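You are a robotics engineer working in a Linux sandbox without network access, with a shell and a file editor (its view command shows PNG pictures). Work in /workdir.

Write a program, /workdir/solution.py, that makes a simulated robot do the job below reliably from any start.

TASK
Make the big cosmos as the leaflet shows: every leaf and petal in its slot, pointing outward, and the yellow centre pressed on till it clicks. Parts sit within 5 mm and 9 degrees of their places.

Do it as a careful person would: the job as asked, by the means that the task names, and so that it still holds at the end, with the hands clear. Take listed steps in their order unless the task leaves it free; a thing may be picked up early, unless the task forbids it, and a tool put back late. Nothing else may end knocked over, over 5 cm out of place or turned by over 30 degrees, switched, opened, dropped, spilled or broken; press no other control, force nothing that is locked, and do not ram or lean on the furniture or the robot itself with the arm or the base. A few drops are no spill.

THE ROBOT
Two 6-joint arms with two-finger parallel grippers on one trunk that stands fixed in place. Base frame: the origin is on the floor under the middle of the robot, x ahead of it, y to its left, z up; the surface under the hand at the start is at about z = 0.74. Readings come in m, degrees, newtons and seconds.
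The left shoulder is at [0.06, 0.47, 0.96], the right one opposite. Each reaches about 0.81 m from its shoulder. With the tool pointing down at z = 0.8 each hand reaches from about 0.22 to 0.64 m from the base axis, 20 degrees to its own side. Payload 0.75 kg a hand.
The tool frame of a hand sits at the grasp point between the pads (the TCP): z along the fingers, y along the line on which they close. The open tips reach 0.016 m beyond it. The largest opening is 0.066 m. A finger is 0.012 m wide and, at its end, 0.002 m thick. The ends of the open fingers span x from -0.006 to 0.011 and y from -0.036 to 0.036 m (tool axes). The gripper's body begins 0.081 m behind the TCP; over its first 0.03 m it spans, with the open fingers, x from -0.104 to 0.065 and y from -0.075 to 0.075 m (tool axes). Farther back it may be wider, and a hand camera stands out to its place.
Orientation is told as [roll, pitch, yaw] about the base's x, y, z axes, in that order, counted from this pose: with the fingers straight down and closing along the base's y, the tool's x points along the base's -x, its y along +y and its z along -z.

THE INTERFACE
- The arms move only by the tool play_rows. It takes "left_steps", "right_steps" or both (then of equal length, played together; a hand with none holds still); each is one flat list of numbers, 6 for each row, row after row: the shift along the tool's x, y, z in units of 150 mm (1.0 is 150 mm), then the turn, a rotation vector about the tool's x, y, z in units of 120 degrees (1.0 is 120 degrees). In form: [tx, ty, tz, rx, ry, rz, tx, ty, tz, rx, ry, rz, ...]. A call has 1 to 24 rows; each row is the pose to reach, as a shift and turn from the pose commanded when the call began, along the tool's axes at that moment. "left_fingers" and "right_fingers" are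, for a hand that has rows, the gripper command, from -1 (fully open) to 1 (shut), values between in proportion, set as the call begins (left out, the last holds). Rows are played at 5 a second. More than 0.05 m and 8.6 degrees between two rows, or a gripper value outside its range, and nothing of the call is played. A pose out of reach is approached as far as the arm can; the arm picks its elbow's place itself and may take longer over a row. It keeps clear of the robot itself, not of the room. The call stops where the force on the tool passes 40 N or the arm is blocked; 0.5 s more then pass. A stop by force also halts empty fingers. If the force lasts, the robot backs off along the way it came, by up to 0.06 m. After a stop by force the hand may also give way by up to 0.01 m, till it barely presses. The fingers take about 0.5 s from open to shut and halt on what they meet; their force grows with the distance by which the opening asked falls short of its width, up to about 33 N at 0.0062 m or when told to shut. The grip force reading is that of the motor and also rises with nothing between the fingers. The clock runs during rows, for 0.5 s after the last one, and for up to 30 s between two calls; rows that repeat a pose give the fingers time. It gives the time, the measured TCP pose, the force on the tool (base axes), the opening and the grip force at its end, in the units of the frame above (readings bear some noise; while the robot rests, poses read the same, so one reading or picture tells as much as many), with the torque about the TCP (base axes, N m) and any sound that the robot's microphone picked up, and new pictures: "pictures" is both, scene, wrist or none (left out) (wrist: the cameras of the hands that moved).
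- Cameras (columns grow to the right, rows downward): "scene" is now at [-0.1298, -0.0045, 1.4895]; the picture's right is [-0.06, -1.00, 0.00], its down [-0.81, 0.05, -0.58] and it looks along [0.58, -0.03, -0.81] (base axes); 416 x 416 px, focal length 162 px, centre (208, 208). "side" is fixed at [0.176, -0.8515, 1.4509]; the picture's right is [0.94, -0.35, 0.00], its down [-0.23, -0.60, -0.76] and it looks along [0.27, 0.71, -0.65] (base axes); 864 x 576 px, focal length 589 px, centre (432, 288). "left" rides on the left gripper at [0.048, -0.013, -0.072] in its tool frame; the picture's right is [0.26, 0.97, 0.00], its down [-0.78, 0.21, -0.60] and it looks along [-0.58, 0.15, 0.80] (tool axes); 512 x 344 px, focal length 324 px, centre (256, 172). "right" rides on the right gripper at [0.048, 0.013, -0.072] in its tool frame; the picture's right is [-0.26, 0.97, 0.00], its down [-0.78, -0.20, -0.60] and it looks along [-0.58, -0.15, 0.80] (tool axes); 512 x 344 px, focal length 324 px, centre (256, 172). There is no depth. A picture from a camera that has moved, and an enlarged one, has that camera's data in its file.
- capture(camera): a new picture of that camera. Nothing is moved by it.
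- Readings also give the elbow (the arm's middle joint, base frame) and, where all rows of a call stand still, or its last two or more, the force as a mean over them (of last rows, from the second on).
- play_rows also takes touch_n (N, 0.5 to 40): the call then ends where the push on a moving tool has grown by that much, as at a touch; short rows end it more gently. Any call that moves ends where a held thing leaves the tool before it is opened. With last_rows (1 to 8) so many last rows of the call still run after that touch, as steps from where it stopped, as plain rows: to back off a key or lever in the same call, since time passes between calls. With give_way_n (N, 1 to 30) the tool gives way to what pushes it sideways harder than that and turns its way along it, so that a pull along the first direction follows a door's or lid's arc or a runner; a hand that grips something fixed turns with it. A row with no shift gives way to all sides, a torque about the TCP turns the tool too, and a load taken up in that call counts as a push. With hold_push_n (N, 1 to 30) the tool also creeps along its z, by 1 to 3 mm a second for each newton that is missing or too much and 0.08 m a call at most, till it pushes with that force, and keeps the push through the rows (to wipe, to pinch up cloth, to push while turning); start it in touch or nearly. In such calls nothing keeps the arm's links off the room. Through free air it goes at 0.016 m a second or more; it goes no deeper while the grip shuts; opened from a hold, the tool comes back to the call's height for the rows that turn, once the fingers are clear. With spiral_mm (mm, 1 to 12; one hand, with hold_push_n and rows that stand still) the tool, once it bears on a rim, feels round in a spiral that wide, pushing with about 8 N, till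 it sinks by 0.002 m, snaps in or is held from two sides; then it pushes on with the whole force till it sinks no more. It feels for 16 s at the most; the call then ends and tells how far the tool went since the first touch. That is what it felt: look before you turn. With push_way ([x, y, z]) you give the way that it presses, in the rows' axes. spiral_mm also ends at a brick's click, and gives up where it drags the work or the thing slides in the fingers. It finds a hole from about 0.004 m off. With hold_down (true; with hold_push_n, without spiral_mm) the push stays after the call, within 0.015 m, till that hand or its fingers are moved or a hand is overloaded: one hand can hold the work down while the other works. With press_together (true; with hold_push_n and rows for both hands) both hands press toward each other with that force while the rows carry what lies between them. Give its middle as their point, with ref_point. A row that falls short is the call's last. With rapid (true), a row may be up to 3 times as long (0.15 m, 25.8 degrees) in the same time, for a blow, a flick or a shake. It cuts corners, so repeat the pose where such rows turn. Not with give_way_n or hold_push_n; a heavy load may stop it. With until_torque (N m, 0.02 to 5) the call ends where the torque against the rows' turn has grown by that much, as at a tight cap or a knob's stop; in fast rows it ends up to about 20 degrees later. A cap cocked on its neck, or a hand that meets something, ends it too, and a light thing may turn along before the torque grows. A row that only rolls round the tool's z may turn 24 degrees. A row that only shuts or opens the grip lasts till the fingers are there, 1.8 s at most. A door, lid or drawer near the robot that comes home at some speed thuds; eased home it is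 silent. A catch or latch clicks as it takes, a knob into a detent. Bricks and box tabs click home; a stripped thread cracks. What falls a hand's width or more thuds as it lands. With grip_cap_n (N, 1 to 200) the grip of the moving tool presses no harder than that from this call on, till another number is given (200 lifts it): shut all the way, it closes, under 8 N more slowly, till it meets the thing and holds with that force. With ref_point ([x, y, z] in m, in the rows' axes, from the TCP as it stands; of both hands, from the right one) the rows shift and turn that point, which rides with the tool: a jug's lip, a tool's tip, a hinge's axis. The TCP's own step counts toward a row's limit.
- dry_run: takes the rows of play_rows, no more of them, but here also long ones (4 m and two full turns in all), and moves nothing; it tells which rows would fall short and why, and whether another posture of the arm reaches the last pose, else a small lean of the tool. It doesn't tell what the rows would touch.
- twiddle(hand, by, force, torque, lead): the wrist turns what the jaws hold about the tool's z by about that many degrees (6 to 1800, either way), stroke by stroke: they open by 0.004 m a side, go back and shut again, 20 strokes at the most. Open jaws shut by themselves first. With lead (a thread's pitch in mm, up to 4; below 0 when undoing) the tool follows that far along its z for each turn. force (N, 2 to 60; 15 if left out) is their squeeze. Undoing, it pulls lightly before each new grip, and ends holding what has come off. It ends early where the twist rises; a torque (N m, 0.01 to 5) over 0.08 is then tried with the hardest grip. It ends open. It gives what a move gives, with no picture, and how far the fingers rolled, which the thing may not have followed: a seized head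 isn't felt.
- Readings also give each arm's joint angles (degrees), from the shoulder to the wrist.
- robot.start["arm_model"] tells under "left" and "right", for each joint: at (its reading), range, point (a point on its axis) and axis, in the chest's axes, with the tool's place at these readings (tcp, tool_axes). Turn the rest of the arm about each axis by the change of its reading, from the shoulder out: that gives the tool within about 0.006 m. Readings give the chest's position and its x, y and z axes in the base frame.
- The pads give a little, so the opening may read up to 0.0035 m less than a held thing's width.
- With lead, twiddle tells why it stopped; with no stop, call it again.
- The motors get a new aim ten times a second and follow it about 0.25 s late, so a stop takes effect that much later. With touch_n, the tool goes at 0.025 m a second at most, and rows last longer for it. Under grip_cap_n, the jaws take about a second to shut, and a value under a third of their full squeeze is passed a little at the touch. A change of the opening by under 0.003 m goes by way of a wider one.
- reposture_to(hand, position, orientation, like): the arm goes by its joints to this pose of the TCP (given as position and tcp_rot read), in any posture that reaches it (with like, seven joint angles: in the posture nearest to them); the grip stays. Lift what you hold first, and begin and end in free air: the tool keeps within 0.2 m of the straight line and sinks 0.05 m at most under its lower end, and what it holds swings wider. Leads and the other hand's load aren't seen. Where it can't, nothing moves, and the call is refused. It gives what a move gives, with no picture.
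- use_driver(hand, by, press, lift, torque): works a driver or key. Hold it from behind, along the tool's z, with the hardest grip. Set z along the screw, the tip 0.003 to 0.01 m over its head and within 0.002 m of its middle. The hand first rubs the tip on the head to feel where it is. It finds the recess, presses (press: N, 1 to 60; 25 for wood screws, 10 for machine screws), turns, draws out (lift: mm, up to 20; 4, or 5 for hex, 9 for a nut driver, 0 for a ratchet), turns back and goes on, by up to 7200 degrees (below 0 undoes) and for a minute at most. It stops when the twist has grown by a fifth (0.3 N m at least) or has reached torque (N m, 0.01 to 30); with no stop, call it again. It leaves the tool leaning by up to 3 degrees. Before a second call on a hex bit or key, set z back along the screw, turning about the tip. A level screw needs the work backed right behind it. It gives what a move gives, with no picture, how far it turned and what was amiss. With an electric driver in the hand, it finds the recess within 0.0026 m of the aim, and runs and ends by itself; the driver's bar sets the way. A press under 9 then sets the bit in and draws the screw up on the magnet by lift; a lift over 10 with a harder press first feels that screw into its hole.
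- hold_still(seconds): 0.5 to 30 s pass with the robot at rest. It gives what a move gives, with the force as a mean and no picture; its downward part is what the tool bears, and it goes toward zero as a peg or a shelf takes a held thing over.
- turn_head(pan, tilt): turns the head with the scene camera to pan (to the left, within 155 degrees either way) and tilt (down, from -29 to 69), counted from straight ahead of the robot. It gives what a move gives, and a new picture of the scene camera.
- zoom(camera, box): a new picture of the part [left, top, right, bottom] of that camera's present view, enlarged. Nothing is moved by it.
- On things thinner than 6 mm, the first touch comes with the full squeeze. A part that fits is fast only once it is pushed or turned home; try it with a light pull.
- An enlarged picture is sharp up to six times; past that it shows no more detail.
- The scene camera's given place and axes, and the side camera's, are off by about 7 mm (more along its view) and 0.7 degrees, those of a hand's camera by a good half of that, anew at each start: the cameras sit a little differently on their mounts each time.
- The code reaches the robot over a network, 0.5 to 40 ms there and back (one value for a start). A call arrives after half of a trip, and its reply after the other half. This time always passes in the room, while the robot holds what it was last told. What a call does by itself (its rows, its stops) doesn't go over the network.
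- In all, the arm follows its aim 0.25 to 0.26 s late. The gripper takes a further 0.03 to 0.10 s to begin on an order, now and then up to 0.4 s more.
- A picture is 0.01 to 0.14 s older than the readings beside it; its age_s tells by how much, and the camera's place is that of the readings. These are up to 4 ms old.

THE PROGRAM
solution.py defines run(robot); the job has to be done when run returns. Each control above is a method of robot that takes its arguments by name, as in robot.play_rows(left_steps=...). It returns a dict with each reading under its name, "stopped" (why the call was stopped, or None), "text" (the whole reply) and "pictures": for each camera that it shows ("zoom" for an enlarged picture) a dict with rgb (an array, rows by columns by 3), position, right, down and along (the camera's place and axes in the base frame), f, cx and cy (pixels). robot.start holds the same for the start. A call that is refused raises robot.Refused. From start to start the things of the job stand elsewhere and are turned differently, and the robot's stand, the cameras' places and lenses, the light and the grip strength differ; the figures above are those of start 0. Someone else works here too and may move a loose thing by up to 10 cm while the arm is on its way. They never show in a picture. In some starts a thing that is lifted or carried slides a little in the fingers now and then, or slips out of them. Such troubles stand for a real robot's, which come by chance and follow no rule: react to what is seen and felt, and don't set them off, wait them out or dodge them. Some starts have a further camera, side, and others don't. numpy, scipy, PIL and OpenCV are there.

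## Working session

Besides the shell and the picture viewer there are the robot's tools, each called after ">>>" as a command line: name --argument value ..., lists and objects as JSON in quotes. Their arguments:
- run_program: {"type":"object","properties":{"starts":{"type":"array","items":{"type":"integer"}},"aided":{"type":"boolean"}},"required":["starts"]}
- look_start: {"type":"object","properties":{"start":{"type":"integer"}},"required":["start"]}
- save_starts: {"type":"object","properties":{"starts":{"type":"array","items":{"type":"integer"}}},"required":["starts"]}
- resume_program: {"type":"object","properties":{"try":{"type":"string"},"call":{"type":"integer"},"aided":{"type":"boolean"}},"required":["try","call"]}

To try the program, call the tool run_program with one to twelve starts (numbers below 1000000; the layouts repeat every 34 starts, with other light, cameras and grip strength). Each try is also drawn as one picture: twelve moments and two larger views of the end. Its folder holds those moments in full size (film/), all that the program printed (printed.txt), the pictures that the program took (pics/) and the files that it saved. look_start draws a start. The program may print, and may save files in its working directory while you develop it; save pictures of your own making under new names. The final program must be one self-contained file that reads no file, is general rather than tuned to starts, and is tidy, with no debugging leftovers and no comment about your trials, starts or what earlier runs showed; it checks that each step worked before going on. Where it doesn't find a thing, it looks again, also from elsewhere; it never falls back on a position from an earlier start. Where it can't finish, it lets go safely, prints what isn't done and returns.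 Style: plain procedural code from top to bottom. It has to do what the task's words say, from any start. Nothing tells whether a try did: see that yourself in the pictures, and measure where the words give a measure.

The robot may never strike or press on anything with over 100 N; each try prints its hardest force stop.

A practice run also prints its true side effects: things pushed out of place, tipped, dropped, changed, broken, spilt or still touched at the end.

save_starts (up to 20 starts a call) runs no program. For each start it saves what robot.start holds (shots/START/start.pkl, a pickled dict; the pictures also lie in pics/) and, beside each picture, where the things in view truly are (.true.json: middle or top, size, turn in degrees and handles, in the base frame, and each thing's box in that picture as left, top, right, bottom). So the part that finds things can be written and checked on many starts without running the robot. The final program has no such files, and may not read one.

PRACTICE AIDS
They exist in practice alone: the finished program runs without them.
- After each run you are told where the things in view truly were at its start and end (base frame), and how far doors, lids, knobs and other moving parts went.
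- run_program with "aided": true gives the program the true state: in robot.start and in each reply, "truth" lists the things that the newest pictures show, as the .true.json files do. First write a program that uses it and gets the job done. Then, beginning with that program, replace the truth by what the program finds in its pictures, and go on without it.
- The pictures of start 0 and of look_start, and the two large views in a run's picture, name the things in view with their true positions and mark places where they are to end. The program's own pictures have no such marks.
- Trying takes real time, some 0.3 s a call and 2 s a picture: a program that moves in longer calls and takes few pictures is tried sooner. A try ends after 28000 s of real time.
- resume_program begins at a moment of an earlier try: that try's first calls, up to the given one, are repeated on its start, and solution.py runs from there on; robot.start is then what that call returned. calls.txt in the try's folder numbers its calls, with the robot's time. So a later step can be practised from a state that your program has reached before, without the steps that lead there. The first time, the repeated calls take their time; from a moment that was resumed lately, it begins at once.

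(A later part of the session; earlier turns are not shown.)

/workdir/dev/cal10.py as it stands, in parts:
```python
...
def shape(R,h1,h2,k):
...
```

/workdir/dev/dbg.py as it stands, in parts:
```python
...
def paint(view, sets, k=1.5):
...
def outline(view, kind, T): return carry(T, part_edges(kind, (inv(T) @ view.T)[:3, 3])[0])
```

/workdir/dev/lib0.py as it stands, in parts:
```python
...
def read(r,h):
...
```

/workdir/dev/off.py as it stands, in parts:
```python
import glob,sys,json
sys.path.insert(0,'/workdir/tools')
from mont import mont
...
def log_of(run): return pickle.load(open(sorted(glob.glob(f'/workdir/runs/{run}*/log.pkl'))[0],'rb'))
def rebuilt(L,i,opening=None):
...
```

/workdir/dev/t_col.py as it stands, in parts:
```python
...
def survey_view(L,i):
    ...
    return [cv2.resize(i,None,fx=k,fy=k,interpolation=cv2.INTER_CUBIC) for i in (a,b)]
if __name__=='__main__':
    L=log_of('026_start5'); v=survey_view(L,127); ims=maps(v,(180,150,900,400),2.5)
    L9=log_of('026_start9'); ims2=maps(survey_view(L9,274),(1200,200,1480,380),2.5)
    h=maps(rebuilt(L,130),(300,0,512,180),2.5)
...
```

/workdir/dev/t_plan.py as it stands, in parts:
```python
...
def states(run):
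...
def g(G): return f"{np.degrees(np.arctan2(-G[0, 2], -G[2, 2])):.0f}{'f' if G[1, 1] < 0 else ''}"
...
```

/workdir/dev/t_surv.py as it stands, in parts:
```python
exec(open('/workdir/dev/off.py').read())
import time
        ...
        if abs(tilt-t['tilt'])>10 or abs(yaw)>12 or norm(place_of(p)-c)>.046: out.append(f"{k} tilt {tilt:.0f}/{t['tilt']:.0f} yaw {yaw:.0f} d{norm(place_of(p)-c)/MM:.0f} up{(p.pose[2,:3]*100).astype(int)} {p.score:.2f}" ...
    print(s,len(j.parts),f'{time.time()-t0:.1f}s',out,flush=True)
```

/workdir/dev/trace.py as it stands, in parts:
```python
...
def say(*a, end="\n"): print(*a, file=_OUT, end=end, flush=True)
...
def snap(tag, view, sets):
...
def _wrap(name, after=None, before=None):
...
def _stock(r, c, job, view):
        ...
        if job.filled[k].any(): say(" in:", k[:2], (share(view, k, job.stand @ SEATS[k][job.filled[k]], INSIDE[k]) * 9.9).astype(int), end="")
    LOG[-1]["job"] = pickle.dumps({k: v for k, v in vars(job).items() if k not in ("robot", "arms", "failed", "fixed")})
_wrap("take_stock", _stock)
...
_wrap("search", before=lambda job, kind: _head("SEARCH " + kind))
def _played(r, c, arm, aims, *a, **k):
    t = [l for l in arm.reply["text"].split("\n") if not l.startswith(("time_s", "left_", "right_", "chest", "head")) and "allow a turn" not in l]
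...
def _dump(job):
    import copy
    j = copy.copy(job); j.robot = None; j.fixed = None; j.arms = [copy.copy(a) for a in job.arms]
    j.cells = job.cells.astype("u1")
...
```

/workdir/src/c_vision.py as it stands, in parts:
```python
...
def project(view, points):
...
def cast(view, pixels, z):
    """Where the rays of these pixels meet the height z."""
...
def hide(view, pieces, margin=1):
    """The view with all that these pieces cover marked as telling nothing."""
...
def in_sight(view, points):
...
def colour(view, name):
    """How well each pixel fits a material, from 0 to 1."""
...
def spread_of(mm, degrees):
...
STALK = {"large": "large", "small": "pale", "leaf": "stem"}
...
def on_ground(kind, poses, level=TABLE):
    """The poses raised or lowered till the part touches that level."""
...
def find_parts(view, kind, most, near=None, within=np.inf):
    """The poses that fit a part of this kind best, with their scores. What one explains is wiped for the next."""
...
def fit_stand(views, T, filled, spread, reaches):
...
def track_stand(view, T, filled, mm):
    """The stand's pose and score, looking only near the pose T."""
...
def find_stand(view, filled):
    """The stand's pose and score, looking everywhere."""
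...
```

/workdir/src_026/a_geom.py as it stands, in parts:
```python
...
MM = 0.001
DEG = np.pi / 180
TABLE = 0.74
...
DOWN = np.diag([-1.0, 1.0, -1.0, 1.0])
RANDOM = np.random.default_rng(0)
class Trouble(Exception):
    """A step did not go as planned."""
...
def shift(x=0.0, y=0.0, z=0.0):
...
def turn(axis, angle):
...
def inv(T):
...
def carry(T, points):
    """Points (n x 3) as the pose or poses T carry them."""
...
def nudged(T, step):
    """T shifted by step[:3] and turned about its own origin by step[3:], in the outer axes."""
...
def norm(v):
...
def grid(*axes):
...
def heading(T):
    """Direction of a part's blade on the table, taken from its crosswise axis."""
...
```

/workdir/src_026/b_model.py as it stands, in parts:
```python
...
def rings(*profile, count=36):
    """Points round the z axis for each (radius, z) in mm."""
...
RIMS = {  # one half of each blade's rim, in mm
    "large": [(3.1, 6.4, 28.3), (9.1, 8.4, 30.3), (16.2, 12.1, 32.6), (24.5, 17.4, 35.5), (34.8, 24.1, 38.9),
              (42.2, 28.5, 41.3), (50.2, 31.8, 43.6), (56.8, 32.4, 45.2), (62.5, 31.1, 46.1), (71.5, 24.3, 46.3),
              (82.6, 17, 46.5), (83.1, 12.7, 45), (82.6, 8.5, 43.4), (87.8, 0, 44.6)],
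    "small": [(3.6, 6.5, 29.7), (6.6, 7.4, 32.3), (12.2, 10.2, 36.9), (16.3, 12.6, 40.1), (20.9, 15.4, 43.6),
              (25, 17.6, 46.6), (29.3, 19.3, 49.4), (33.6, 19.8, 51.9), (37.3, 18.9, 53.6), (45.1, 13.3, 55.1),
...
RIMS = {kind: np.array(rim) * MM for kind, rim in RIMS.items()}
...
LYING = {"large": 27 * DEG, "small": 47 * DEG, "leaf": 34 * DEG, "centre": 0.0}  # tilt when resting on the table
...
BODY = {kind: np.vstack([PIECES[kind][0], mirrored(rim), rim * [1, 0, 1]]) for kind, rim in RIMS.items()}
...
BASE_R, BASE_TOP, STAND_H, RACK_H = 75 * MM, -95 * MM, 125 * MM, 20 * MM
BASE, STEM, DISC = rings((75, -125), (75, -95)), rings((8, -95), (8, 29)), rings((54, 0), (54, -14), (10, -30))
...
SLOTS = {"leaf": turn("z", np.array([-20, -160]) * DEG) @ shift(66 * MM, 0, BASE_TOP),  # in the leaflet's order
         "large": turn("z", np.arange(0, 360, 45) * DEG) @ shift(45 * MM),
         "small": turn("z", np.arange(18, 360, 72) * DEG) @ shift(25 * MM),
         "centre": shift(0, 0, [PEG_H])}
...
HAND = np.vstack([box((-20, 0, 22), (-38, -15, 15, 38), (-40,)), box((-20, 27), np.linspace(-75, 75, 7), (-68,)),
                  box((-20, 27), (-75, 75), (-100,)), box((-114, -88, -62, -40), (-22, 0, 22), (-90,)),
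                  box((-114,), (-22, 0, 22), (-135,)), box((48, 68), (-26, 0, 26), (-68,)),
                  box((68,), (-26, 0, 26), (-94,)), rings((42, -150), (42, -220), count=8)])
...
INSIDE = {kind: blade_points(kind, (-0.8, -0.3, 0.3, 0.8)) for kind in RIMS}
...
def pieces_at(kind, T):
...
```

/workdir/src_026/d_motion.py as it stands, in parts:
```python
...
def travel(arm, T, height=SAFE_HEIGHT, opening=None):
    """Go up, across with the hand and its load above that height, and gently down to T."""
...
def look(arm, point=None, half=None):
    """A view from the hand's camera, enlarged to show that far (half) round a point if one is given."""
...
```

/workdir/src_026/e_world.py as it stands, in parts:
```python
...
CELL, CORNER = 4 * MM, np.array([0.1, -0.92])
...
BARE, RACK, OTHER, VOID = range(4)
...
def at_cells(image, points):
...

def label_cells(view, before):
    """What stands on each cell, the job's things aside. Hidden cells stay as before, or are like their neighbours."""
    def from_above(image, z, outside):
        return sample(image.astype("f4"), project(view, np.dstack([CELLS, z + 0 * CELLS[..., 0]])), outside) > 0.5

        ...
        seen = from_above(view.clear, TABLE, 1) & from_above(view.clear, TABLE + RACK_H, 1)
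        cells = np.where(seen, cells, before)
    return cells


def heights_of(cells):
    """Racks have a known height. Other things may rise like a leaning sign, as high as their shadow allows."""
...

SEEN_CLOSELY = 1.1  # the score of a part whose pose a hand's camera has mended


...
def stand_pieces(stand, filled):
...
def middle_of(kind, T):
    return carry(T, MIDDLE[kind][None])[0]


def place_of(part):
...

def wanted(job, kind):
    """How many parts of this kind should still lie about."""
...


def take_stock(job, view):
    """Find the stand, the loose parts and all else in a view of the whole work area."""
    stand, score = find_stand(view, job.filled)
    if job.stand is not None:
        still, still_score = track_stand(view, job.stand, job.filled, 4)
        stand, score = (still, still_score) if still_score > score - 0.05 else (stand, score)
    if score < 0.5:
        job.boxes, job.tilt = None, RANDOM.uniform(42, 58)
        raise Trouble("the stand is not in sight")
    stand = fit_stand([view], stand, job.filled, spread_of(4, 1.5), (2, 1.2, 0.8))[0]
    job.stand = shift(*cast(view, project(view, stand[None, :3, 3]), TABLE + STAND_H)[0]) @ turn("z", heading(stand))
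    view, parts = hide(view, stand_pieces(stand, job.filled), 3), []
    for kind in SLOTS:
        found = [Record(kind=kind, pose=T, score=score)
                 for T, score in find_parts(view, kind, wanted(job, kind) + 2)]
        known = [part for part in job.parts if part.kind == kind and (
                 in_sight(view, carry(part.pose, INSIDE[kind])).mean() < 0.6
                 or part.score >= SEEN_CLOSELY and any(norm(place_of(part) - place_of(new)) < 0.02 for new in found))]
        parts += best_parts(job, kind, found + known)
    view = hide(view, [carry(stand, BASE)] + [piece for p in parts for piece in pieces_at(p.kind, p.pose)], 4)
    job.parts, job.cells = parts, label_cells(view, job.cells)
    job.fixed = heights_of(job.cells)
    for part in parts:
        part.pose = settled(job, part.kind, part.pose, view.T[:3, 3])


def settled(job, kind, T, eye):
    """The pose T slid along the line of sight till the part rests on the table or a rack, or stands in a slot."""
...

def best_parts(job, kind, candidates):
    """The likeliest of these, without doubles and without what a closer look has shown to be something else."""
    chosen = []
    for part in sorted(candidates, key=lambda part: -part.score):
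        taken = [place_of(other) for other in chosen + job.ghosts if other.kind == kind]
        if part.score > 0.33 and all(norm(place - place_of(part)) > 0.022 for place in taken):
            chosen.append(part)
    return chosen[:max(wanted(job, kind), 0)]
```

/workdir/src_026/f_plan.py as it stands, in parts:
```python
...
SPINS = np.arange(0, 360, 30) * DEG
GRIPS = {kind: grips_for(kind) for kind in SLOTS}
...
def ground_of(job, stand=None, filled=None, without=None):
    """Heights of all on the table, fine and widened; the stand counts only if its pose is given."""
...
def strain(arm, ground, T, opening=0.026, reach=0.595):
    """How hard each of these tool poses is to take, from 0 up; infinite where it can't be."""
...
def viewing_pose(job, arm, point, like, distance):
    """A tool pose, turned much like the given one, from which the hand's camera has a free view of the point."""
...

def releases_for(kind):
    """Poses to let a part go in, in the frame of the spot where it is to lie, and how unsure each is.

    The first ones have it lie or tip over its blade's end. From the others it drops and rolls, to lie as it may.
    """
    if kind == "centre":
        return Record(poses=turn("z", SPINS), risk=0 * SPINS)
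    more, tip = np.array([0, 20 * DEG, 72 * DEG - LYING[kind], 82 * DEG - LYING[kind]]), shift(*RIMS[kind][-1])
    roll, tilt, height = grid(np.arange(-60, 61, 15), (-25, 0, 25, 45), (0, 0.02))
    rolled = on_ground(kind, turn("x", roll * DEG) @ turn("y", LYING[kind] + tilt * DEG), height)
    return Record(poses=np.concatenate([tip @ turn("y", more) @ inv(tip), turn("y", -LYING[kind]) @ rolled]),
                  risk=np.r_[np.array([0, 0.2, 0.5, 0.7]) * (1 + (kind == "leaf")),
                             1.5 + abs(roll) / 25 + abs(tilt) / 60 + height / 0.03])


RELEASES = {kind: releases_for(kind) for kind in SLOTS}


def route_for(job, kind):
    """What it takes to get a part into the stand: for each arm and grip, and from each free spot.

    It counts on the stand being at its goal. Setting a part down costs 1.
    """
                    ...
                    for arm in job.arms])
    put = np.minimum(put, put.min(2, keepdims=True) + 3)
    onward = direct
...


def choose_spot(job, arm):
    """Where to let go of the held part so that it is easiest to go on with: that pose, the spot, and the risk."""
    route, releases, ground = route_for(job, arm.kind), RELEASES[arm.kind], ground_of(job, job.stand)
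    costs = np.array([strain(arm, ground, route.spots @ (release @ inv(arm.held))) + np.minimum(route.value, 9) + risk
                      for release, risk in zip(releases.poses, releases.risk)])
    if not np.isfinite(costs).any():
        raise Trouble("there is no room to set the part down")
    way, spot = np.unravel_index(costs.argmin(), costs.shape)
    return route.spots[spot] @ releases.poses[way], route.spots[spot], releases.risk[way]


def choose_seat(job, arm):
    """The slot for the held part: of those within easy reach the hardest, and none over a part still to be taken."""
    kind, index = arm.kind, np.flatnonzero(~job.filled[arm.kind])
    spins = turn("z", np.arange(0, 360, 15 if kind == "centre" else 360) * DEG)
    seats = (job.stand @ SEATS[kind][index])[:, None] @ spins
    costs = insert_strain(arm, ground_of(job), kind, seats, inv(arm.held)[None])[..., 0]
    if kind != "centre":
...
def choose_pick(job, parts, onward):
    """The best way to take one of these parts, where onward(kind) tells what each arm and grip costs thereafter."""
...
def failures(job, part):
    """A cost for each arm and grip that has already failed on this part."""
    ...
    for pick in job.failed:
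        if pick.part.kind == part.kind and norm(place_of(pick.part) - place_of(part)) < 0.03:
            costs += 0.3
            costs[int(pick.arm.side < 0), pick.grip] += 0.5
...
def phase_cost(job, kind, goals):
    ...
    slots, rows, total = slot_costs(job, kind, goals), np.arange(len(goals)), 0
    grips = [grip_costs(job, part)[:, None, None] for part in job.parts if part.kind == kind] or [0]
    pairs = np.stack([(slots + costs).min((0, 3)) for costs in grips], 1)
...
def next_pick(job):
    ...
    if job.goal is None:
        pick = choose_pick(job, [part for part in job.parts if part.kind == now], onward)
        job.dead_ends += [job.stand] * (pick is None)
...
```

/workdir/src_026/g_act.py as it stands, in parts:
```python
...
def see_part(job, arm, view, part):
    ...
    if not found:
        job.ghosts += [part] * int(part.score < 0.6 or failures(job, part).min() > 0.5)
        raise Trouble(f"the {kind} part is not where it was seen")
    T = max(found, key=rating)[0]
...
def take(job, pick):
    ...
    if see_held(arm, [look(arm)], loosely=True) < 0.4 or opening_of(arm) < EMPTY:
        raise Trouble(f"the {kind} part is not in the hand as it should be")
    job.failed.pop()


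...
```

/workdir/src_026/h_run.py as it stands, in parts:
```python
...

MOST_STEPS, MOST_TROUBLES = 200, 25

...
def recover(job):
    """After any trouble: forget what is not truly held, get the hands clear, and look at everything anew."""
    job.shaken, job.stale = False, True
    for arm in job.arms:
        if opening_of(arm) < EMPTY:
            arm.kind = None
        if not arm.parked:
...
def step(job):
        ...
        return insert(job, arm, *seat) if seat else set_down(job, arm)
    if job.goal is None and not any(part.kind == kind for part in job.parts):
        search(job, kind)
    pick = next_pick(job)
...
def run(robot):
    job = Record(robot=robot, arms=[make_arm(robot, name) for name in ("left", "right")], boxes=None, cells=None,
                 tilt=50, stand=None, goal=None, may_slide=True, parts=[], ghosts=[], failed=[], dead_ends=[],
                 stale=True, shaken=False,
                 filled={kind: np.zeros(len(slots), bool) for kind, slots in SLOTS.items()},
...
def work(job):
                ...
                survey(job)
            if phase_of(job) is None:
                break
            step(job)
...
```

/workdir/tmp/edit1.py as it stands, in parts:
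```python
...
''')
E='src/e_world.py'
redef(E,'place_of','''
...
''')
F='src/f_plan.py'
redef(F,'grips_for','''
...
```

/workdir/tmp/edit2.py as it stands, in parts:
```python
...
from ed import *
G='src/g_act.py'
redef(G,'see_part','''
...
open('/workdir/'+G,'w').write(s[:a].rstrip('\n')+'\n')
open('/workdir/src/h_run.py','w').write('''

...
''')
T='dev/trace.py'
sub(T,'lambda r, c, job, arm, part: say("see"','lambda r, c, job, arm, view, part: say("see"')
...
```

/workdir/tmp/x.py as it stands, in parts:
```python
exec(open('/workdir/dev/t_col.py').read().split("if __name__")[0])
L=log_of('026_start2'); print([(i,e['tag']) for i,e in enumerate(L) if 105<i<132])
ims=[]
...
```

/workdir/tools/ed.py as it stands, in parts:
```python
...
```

View /workdir/tmp/a.png

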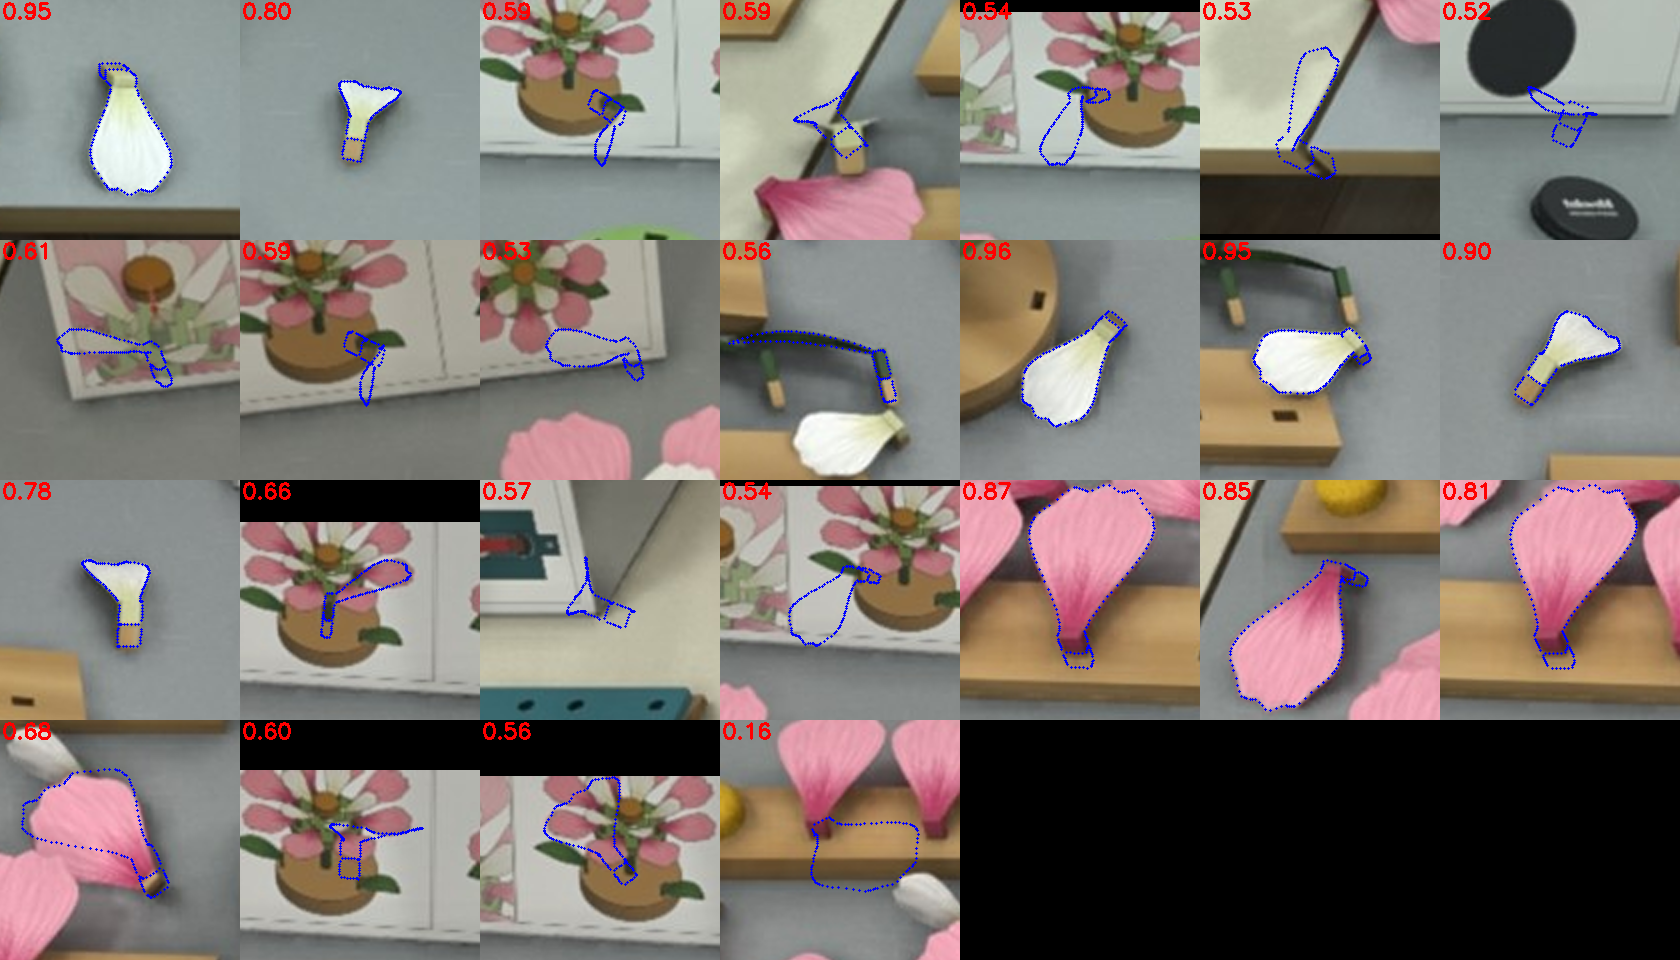

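```bash
cd /workdir; cat > tmp/e.py <<'E'
import sys; sys.path.insert(0,'/workdir/tools')
from ed import *
sub('src/e_world.py','''SEEN_CLOSELY = 1.1  # the score of a part whose pose a hand's camera has mended
''','''SURE, SEEN_CLOSELY = 0.68, 1.1  # scores of a part: beyond doubt, and as a hand's camera has shown it
''')
sub('src/e_world.py','''def take_stock(job, view):''','''def tones(view):
    return np.dstack([view.red, view.blue, view.light / 3])


def without_backdrop(view, backdrop):
    """The view with no part's colour where it shows just what it did when no part was there."""
    same = cv2.erode((abs(tones(view) - backdrop).max(2) < 0.06).astype("f4"), np.ones((3, 3)))
    colours = {name: colour(view, name) * (1 - same) for name in (*SLOTS, *STALK.values())}
    return Record(**{**vars(view), "colours": {**view.colours, **colours}, "masked": {}})


def take_stock(job, view):''')
redef('src/e_world.py','take_stock','''
def take_stock(job, view):
    """Find the stand, the loose parts and all else in a view of the whole work area."""
    stand, score = find_stand(view, job.filled)
    if job.stand is not None:
        still, still_score = track_stand(view, job.stand, job.filled, 4)
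        stand, score = (still, still_score) if still_score > score - 0.05 else (stand, score)
    if score < 0.5:
        job.boxes, job.tilt, job.backdrop = None, RANDOM.uniform(42, 58), np.nan
        raise Trouble("the stand is not in sight")
    stand = fit_stand([view], stand, job.filled, spread_of(4, 1.5), (2, 1.2, 0.8))[0]
    job.stand = shift(*cast(view, project(view, stand[None, :3, 3]), TABLE + STAND_H)[0]) @ turn("z", heading(stand))
    view, parts = hide(view, stand_pieces(stand, job.filled), 3), []
    fresh = without_backdrop(view, job.backdrop)
    for kind in SLOTS:
        found = [Record(kind=kind, pose=T, score=score) for T, score in find_parts(fresh, kind, wanted(job, kind) + 2)]
        known = [part for part in job.parts if part.kind == kind and (
                 part.score >= SEEN_CLOSELY or in_sight(view, carry(part.pose, INSIDE[kind])).mean() < 0.6)]
        parts += best_parts(job, kind, found + known)
    view = hide(view, [carry(stand, BASE)] + [piece for p in parts for piece in pieces_at(p.kind, p.pose)], 4)
    if sum(part.score > SURE for part in parts) == sum(wanted(job, kind) for kind in SLOTS):
        job.backdrop = np.where(np.isnan(job.backdrop) & (view.clear[..., None] > 0.5), tones(view), job.backdrop)
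    job.parts, job.cells = parts, label_cells(view, job.cells)
    job.fixed = heights_of(job.cells)
    for part in parts:
        part.pose = settled(job, part.kind, part.pose, view.T[:3, 3])
''')
E
python tmp/e.py; cat > dev/t_fall.py <<'E'
exec(open('/workdir/dev/t_col.py').read().split("if __name__")[0])
import time
def backdrop(L,i):
    B=np.nan
    for k,e in enumerate(L[:i]):
        if e['tag']!='survey': continue
        j=Record(**pickle.loads(e['job']))
        if not np.all([p.score>SURE for p in j.parts]) or k>20: continue
        v=survey_view(L,k); v=hide(v,stand_pieces(j.stand,j.filled)+[carry(j.stand,BASE)]+[q for p in j.parts for q in pieces_at(p.kind,p.pose)],4)
        B=np.where(np.isnan(B)&(v.clear[...,None]>.5),tones(v),B)
    return B
def crops(v,kind,F):
    out=[]
    for T,s in F:
        u=project(v,carry(T,np.array([[.02,0,.03]])))[0].astype(int); im=paint(v,[outline(v,kind,T)],2); im=cv2.copyMakeBorder(im,120,120,120,120,0)
        c=im[max(2*u[1],0):2*u[1]+240,max(2*u[0],0):2*u[0]+240].copy()
        if c.shape[:2]==(240,240): cv2.putText(c,f'{s:.2f}',(2,18),0,.7,(0,0,255),2); out.append(c)
    return out
def case(run,i,kind,most,L=None):
    L=L or log_of(run); v=survey_view(L,i); j=Record(**pickle.loads(L[i]['job']))
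    v=without_backdrop(hide(v,stand_pieces(j.stand,j.filled),3),backdrop(L,i)); t0=time.time(); F=find_parts(v,kind,most)
    print(run,i,kind,f'{time.time()-t0:.1f}s',' '.join(f'{s:.2f}@{(middle_of(kind,T)[:2]/MM).astype(int)}' for T,s in F))
    return crops(v,kind,F)
if __name__=='__main__':
    ims=case('026_start5',127,'small',7)+case('026_start9',274,'small',3)+case('026_start2',115,'leaf',4)+case('026_start2',115,'small',7)[3:]+case('026_start2',115,'large',10)[6:]
    mont(ims,'/workdir/tmp/a.png',7,240)
E
python dev/t_fall.py
```

```text
026_start5 127 small 2.9s 0.95@[ 303 -288] 0.79@[ 677 -102] 0.74@[421  24] 0.57@[491 157] 0.53@[402 555] 0.52@[423 163] 0.51@[738 131]
026_start9 274 small 0.8s 0.51@[ 373 -544] 0.50@[571 505]
026_start2 115 leaf 0.3s 0.57@[ 444 -343]
026_start2 115 small 2.4s 0.96@[356  20] 0.95@[ 372 -345] 0.91@[ 474 -137] 0.78@[ 583 -374] 0.58@[515 304] 0.49@[770  92] 0.43@[ 415 -335]
026_start2 115 large 4.8s 0.93@[340 477] 0.92@[611 310] 0.91@[610 380] 0.87@[445 446] 0.87@[384 289] 0.81@[384 358] 0.69@[459 271] 0.17@[553 253] 0.16@[309 333] 0.16@[535 347]
```

View /workdir/tmp/a.png

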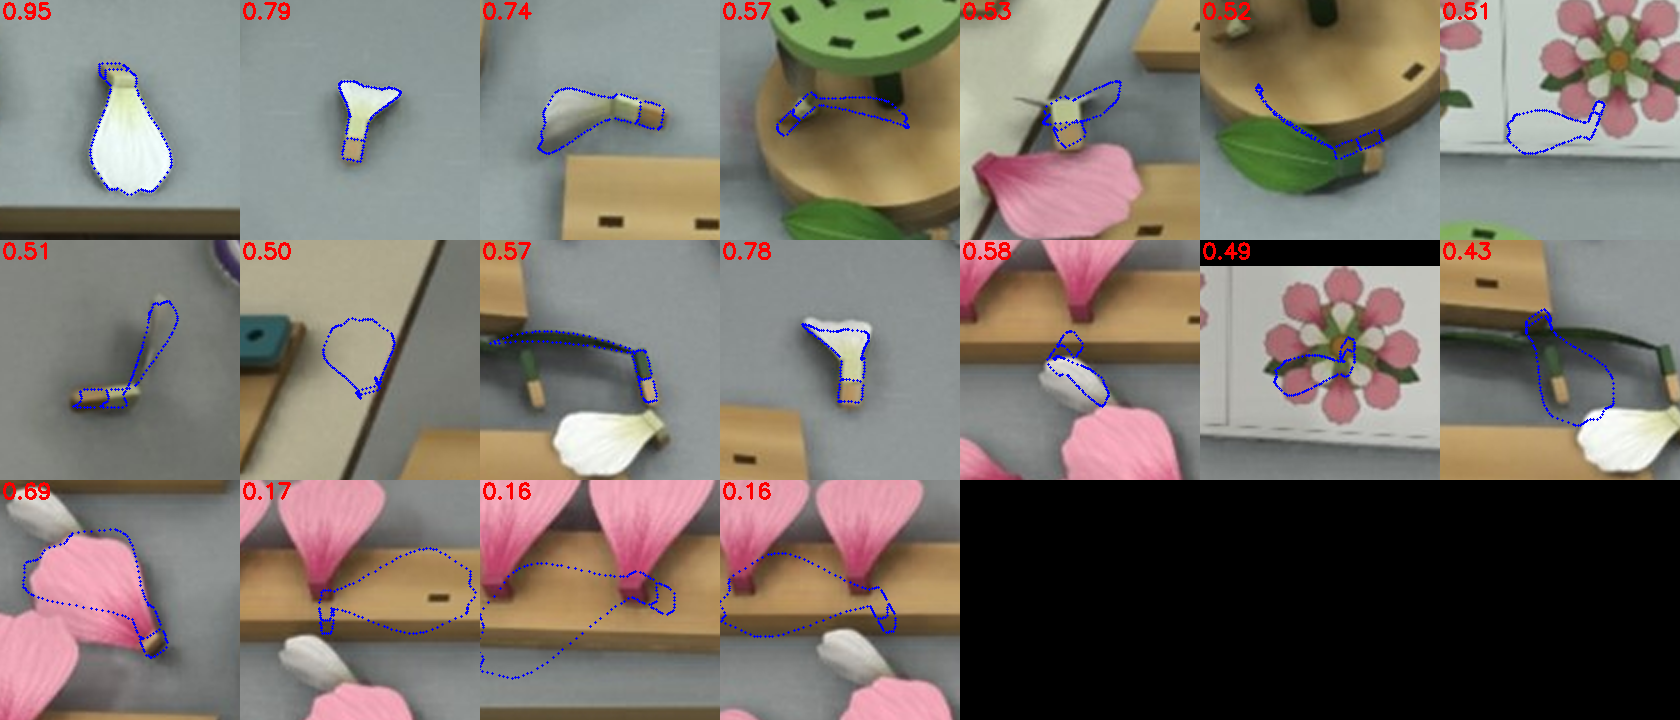

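```bash
cd /workdir; cat > tmp/x.py <<'E'
exec(open('/workdir/dev/t_fall.py').read().split("if __name__=='__main__':\n    ims")[0])
def crop(v,kind,T,s,tag):
    P=project(v,outline(v,kind,T)); c=P.mean(0); h=max(np.ptp(P,axis=0).max()*.75,40); im=cv2.copyMakeBorder(paint(v,[outline(v,kind,T)],1),600,600,600,600,0)
    c=cv2.resize(im[int(c[1]-h)+600:int(c[1]+h)+600,int(c[0]-h)+600:int(c[0]+h)+600],(200,200)); cv2.putText(c,f'{s:.2f} {tag}',(2,18),0,.6,(0,0,255),2); return c
R=[]
for run,kind,rng in (('026_start5','small',range(128,197)),('026_start2','leaf',range(129,177)),('026_start9','small',range(270,278))):
    L=log_of(run)
    for i in [i for i in rng if L[i]['tag']=='see' or run[-1]=='9' and L[i]['tag']=='trouble'][::1 if kind=='small' else 4]:
        v=rebuilt(L,i); t0=time.time(); F=find_parts(v,kind,2)
        R+=[(s,crop(v,kind,T,s,i)) for T,s in F if s>.5]
print(len(R),time.time()-t0); mont([c for s,c in sorted(R,key=lambda t:-t[0])][:45],'/workdir/tmp/a.png',9,200)
E
python tmp/x.py
```

```text
33 0.8692340850830078
```

View /workdir/tmp/a.png

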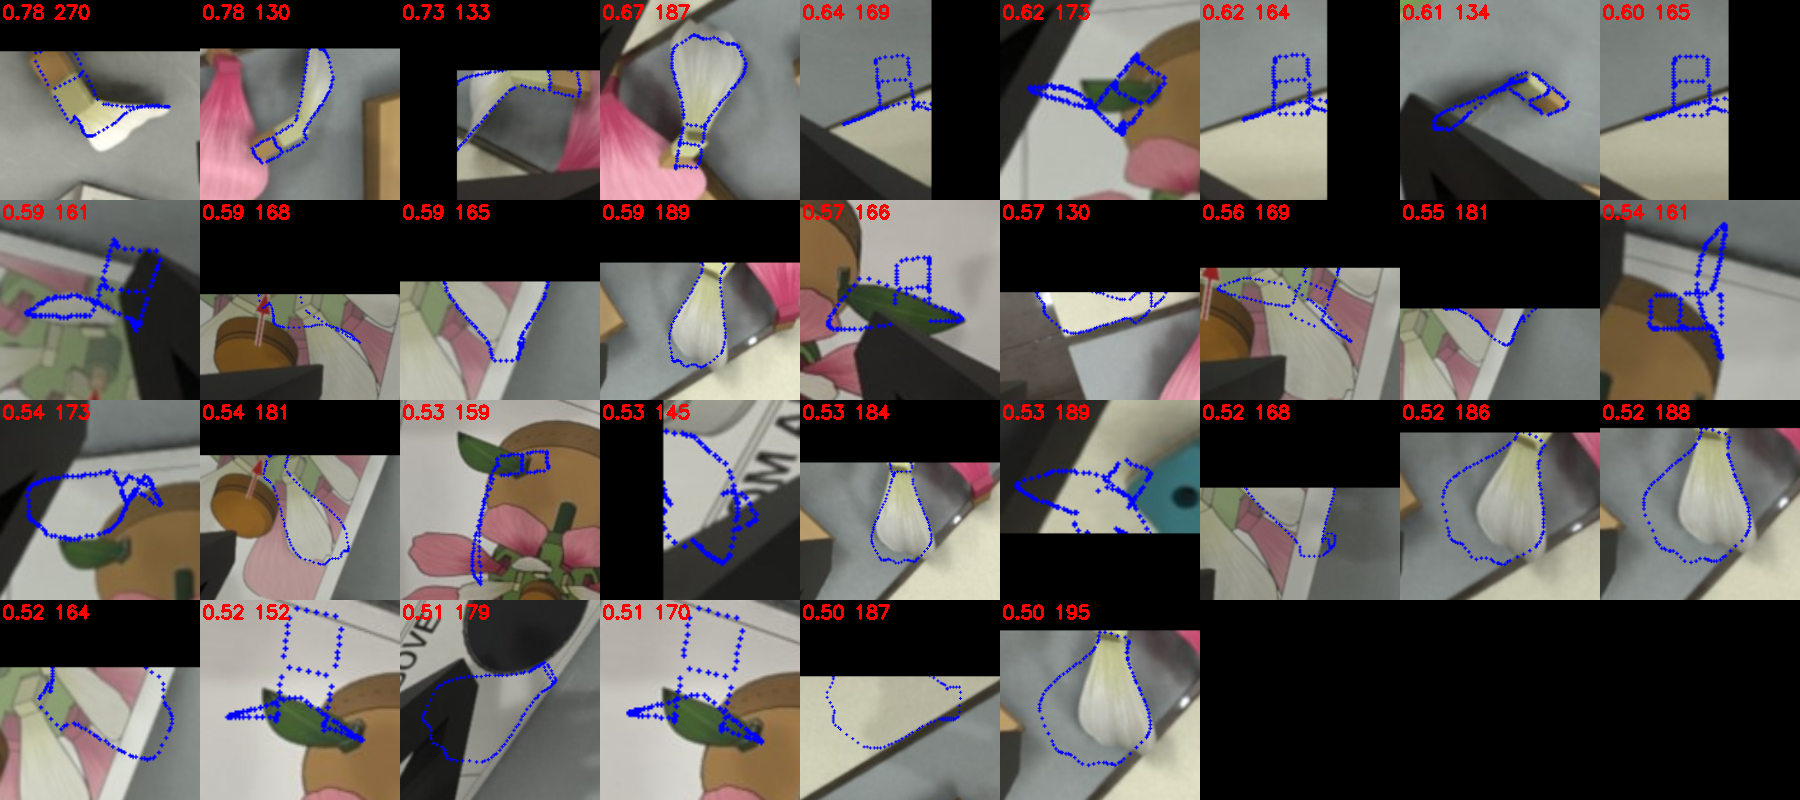

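```bash
cd /workdir; cat > tmp/e.py <<'E'
import sys; sys.path.insert(0,'/workdir/tools')
from ed import *
sub('src/e_world.py','''def wanted(job, kind):''','''def same_part(a, b):
    return a.kind == b.kind and norm(place_of(a) - place_of(b)) < 0.024


def belief(job, part):
    """A part's score, less something for each time that it could not be taken."""
    return part.score - 0.06 * sum(same_part(pick.part, part) for pick in job.failed)


def sure_parts(job, kind):
    return [part for part in job.parts if part.kind == kind and part.score > SURE]


def wanted(job, kind):''')
sub('src/e_world.py','''    view, parts = hide(view, stand_pieces(stand, job.filled), 3), []
''','''    view, parts, job.hints = hide(view, stand_pieces(stand, job.filled), 3), [], []
''')
sub('src/e_world.py','''        parts += best_parts(job, kind, found + known)
''','''        for part in found:
            part.score = belief(job, part)
        parts += best_parts(job, kind, found + known)
        job.hints += [part for part in found + known if 0.4 < part.score <= SURE]
''')
redef('src/e_world.py','best_parts','''
def best_parts(job, kind, candidates):
    """The likeliest of these, without doubles."""
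    chosen = []
    for part in sorted(candidates, key=lambda part: -part.score):
        if part.kind == kind and part.score > 0.4 and not any(same_part(other, part) for other in chosen):
            chosen.append(part)
    return chosen[:wanted(job, kind)]
''')
sub('src/f_plan.py','''        if pick.part.kind == part.kind and norm(place_of(pick.part) - place_of(part)) < 0.03:
''','''        if same_part(pick.part, part):
''')
sub('src/f_plan.py','''choose_pick(job, [part for part in job.parts if part.kind == now], onward)''','''choose_pick(job, sure_parts(job, now), onward)''')
sub('src/f_plan.py','''for part in job.parts if part.kind == kind] or [0]''','''for part in sure_parts(job, kind)] or [0]''')
redef('src/f_plan.py','releases_for','''
def releases_for(kind):
    """Poses to let a part go in, in the frame of the spot where it is to lie, and how unsure each is.

    The first ones have it lie or tip over its blade's end. From the others it drops and rolls, to lie as it may.
    """
    if kind == "centre":
        poses, risk = turn("z", SPINS[::3]), np.zeros(4)
    else:
        more, tip = np.array([0, 20 * DEG, 72 * DEG - LYING[kind], 82 * DEG - LYING[kind]]), shift(*RIMS[kind][-1])
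        poses, risk = tip @ turn("y", more) @ inv(tip), np.array([0, 0.2, 0.5, 0.7]) * (1 + (kind == "leaf"))
    roll, tilt, height = grid(np.arange(-180, 180, 15), np.arange(-180, 180, 20), (0, 0.02, 0.04))
    rolled = nudged(turn("y", LYING[kind]), np.c_[np.zeros((len(roll), 3)), roll, tilt, 0 * roll] * DEG)
    return Record(poses=np.concatenate([poses, turn("y", -LYING[kind]) @ on_ground(kind, rolled, height)]),
                  risk=np.r_[risk, 1.5 + np.hypot(roll / 25, tilt / 50) + height / 0.03])


def release_risks(kind, G):
    """The risk of each release with the tool at G in the part's frame; infinite if the table is in the hand's way."""
    tools = turn("y", LYING[kind]) @ RELEASES[kind].poses @ G
    return np.where((tools[:, 2, 2] < -0.33) & (carry(tools, HAND)[..., 2].min(1) > 0), RELEASES[kind].risk, np.inf)
''')
sub('src/f_plan.py','''RELEASES = {kind: releases_for(kind) for kind in SLOTS}
''','''RELEASES = {kind: releases_for(kind) for kind in SLOTS}
LEAST_RISKS = {kind: np.array([release_risks(kind, G).min() for G in GRIPS[kind].poses]) for kind in SLOTS}
''')
sub('src/f_plan.py','''put.min(2, keepdims=True) + 3)''','''put.min(2, keepdims=True) + np.maximum(LEAST_RISKS[kind], 2) + 0.5)''')
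redef('src/f_plan.py','choose_spot','''
def choose_spot(job, arm):
    """Where to let go of the held part so that it is easiest to go on with: that pose, the spot, and the risk."""
    route, ground, G = route_for(job, arm.kind), ground_of(job, job.stand), inv(arm.held)
    room = at_cells(ndimage.distance_transform_edt(job.cells <= RACK) * CELL, middle_of(arm.kind, route.spots))
    risks, value, least, choice = release_risks(arm.kind, G), np.minimum(route.value, 9), np.inf, None
    for way in risks.argsort():
        if risks[way] + value.min(initial=np.inf) >= least:
            break
        poses = route.spots @ RELEASES[arm.kind].poses[way]
        costs = strain(arm, ground, poses @ G) + value + risks[way] + min(risks[way], 2) * np.clip(1 - room / 0.13, 0, 1)
        if costs.min() < least:
            least, choice = costs.min(), (poses[costs.argmin()], route.spots[costs.argmin()], risks[way])
    if choice is None:
        raise Trouble("there is no room to set the part down")
    return choice
''')
sub('src/e_world.py','''MIDDLE[kind][None])[0]''','''MIDDLE[kind][None])[..., 0, :]''')
sub('src/g_act.py','''        job.ghosts += [part] * int(part.score < 0.6 or failures(job, part).min() > 0.5)
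''','')
sub('src/g_act.py','''        raise Trouble(f"the {kind} part is not in the hand as it should be")
    job.failed.pop()
''','''        raise Trouble(f"the {kind} part is not in the hand as it should be")
    job.failed = [other for other in job.failed if not same_part(other.part, part)]
''')
redef('src/h_run.py','search','''
def glance(job, kind, point):
    """What a hand's camera finds of this kind round a point, from a side picked at random."""
    arm = job.arms[int(point[1] < 0)]
    use(job, arm)
    like = shift(*point) @ turn("z", RANDOM.uniform(-2, 2) - arm.side * 0.5) @ DOWN
    travel(arm, nudged(viewing_pose(job, arm, point, like, 0.25), arm.offset), opening=OPEN)
    view = look(arm)
    view = hide(Record(**{**vars(view), "T": nudged(view.T, -arm.offset)}), stand_pieces(job.stand, job.filled), 6)
    return [Record(kind=kind, pose=settled(job, kind, T, view.T[:3, 3]),
                   score=score - 0.2 * (1 - in_sight(view, carry(T, BODY[kind])).mean()))
            for T, score in find_parts(view, kind, 2)]


def search(job, kind):
    """Look for a missing part again: from the head, then with the hands wherever it may be."""
    survey(job)
    if sure_parts(job, kind):
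        return
    x, y = grid((0.38, 0.56), (0.1, 0.3, 0.5, -0.1, -0.3, -0.5))
    points = [*(place_of(hint) for hint in sorted(job.hints, key=lambda hint: -hint.score) if hint.kind == kind),
              *carry(shift(*job.stand[:3, 3]), rings((90, -115), count=4)), *np.c_[x, y, 0 * x + TABLE]]
    best = None
    while points and (best is None or belief(job, best) < SURE):
        point = points.pop(0)
        for part in glance(job, kind, point):
            if belief(job, part) > (0.5 if best is None else belief(job, best)):
                best, points = part, [place_of(part)] + points
    if best is None:
        job.dead_ends.append(job.stand)
        job.goal = choose_goal(job, True)
        raise Trouble(f"a {kind} part is nowhere to be seen")
    best.score = SEEN_CLOSELY
    job.parts = [part for part in job.parts if part.kind != kind] + best_parts(job, kind, job.parts + [best])
''')
sub('src/h_run.py','''    job.shaken, job.stale = False, True
''','''    job.shaken, job.stale = False, True
    for pick in job.failed:
        pick.part.score = min(pick.part.score, SURE)
''')
sub('src/h_run.py','''not any(part.kind == kind for part in job.parts):
        search''','''not sure_parts(job, kind):
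        search''')
sub('src/h_run.py','''parts=[], ghosts=[], failed=[], dead_ends=[],
                 stale=True, shaken=False,''','''parts=[], hints=[], failed=[], dead_ends=[],
                 backdrop=np.nan, stale=True, shaken=False,''')
sub('src/h_run.py','''MOST_STEPS, MOST_TROUBLES = 200, 25''','''MOST_STEPS, MOST_TROUBLES, MOST_DEAD_ENDS = 200, 25, 7''')
sub('src/h_run.py','''            if phase_of(job) is None:
''','''            if phase_of(job) is None or len(job.dead_ends) > MOST_DEAD_ENDS:
''')
sub('dev/off.py','ghosts=[],','hints=[],failed=[],backdrop=np.nan,')
sub('dev/trace.py','''if k not in ("robot", "arms", "failed", "fixed")})''','''if k not in ("robot", "arms", "failed", "fixed", "backdrop")})''')
sub('dev/trace.py','''j.fixed = None;''','''j.fixed = None; j.backdrop = np.nan;''')
sub('dev/trace.py','''def _played(''','''_wrap("glance", lambda r, c, job, kind, p: say("\\n   glance", (p / MM).round(), snap("glance", _LAST[-1], [outline(_LAST[-1], kind, nudged(q.pose, job.arms[int(p[1] < 0)].offset)) for q in r]), [round(float(q.score), 2) for q in r], end=""))
def _played(''')
sub('dev/trace.py','''job.fixed = heights_of(job.cells)
''','''job.fixed = heights_of(job.cells); job.backdrop = np.nan; job.hints = []
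''')
E
python tmp/e.py; cat > tmp/x.py <<'E'
exec(open('/workdir/dev/t_plan.py').read().split("if __name__")[0])
print({k:v.round(1) for k,v in LEAST_RISKS.items() if k=='small'})
for k,j in states('026_start8'):
    if k==883:
        t0=time.time(); arm=[a for a in j.arms if a.kind][0]; r=choose_spot(j,arm); print(r[0][2,:3].round(2)*10,r[0][:3,3]*1000,r[2],time.time()-t0)
    if k==869:
        t0=time.time(); j.may_slide=False; p=next_pick(j); print(p.grip,g(p.pose),p.cost,time.time()-t0)
n=0
for k,j in states('026_start10'):
    arm=[a for a in j.arms if a.kind]
    if arm and (n:=n+1)%3==0:
        t0=time.time(); r=choose_spot(j,arm[0]); print(k,arm[0].kind,r[0][:3,3]*1000,r[2],round(time.time()-t0,1))
E
time python tmp/x.py; python dev/t_surv.py 0 1 2 5 6 7 9 11 13 15 16 18
```

```text
{'small': array([0. , 0. , 0. , 0. , 0. , 0. , 0. , 0. , 0. , 0. , 0. , 0. , 0. , 0. , 0. , 0. , 0. , 0.2, 0.2, 0.2, 0.5, 0.7, 2.7, 2.7, 3.1, 3.1, 3.5, 3.8, 4.2, 3.9, 2.8, 2.8,
       2.8, 2.8, 2.2, 2.7, 2.7, 2.2, 2.8, 2.8, 2.8, 2.8, 2.8, 2.8, 2.5, 2.5, 2.8, 2.8, 2.8, 2.8, 2.5, 2.5, 2.5, 2.5])}
23 -165f 4.754558761866903 1.4442672729492188
[-5.4  0.  -8.4] [425.  350.  815.7] 3.5 1.4764480590820312
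132 leaf [400.  400.  741.6] 0.0 1.2
220 large [325.  425.  741.3] 0.0 0.8
330 large [300.  350.  741.3] 0.0 1.2
485 large [300.  350.  741.3] 0.0 1.3
672 large [300.  200.  741.3] 0.0 1.3
802 small [ 300.  -500.   741.5] 0.0 1.8
912 small [ 300.  -500.   741.5] 0.0 1.8
1041 centre [ 350. -300.  760.] 0.0 0.9
0 16 9.5s []
1 16 9.4s ['leaf tilt 44/34 yaw 13 d27 up[-69   4  72] 0.76']
2 16 8.7s []
5 16 8.2s []
6 16 9.0s []
7 16 7.9s []
9 16 8.3s []
11 16 7.5s []
13 16 9.1s ['large tilt 101/15 yaw 38 d32 up[ 55  80 -19] 0.86']
15 16 8.6s []
16 16 6.6s []
18 16 7.4s []
real	0m15.153s
user	0m13.430s
sys	0m1.920s
```

```bash
cd /workdir; cat > tmp/e.py <<'E'
import sys; sys.path.insert(0,'/workdir/tools')
from ed import *
sub('src/e_world.py','''def label_cells(view, before):
    """What stands on each cell, the job's things aside. Hidden cells stay as before, or are like their neighbours."""
''','''def bulk(cells):
    """For each cell, the share of its surroundings that is neither bare table nor rack."""
    return ndimage.uniform_filter((cells > RACK).astype("f4"), 25)


def label_cells(view, before):
    """What stands on each cell, the job's things aside. Hidden cells stay as before, or are like their neighbours."""
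''')
sub('src/e_world.py','''        cells = np.where(seen, cells, before)
''','''        cells = np.where(seen | (before == OTHER) & (bulk(before) < 0.3), cells, before)
''')
sub('src/h_run.py','''            for T, score in find_parts(view, kind, 2)]
''','''            for T, score in find_parts(view, kind, 2) if at_cells(bulk(job.cells), middle_of(kind, T)) < 0.6]
''')
sub('src/h_run.py','''    best.score = SEEN_CLOSELY
''','''    best.score, job.stale = SEEN_CLOSELY, True
''')
sub('src/h_run.py','''not sure_parts(job, kind):
        search(job, kind)''','''not sure_parts(job, kind):
        return search(job, kind)''')
E
python tmp/e.py; echo 'LIMIT.update(secs=3700)' > dev/lim.py; ./mk.sh dev/trace.py dev/lim.py
```

```text
(no output)
```

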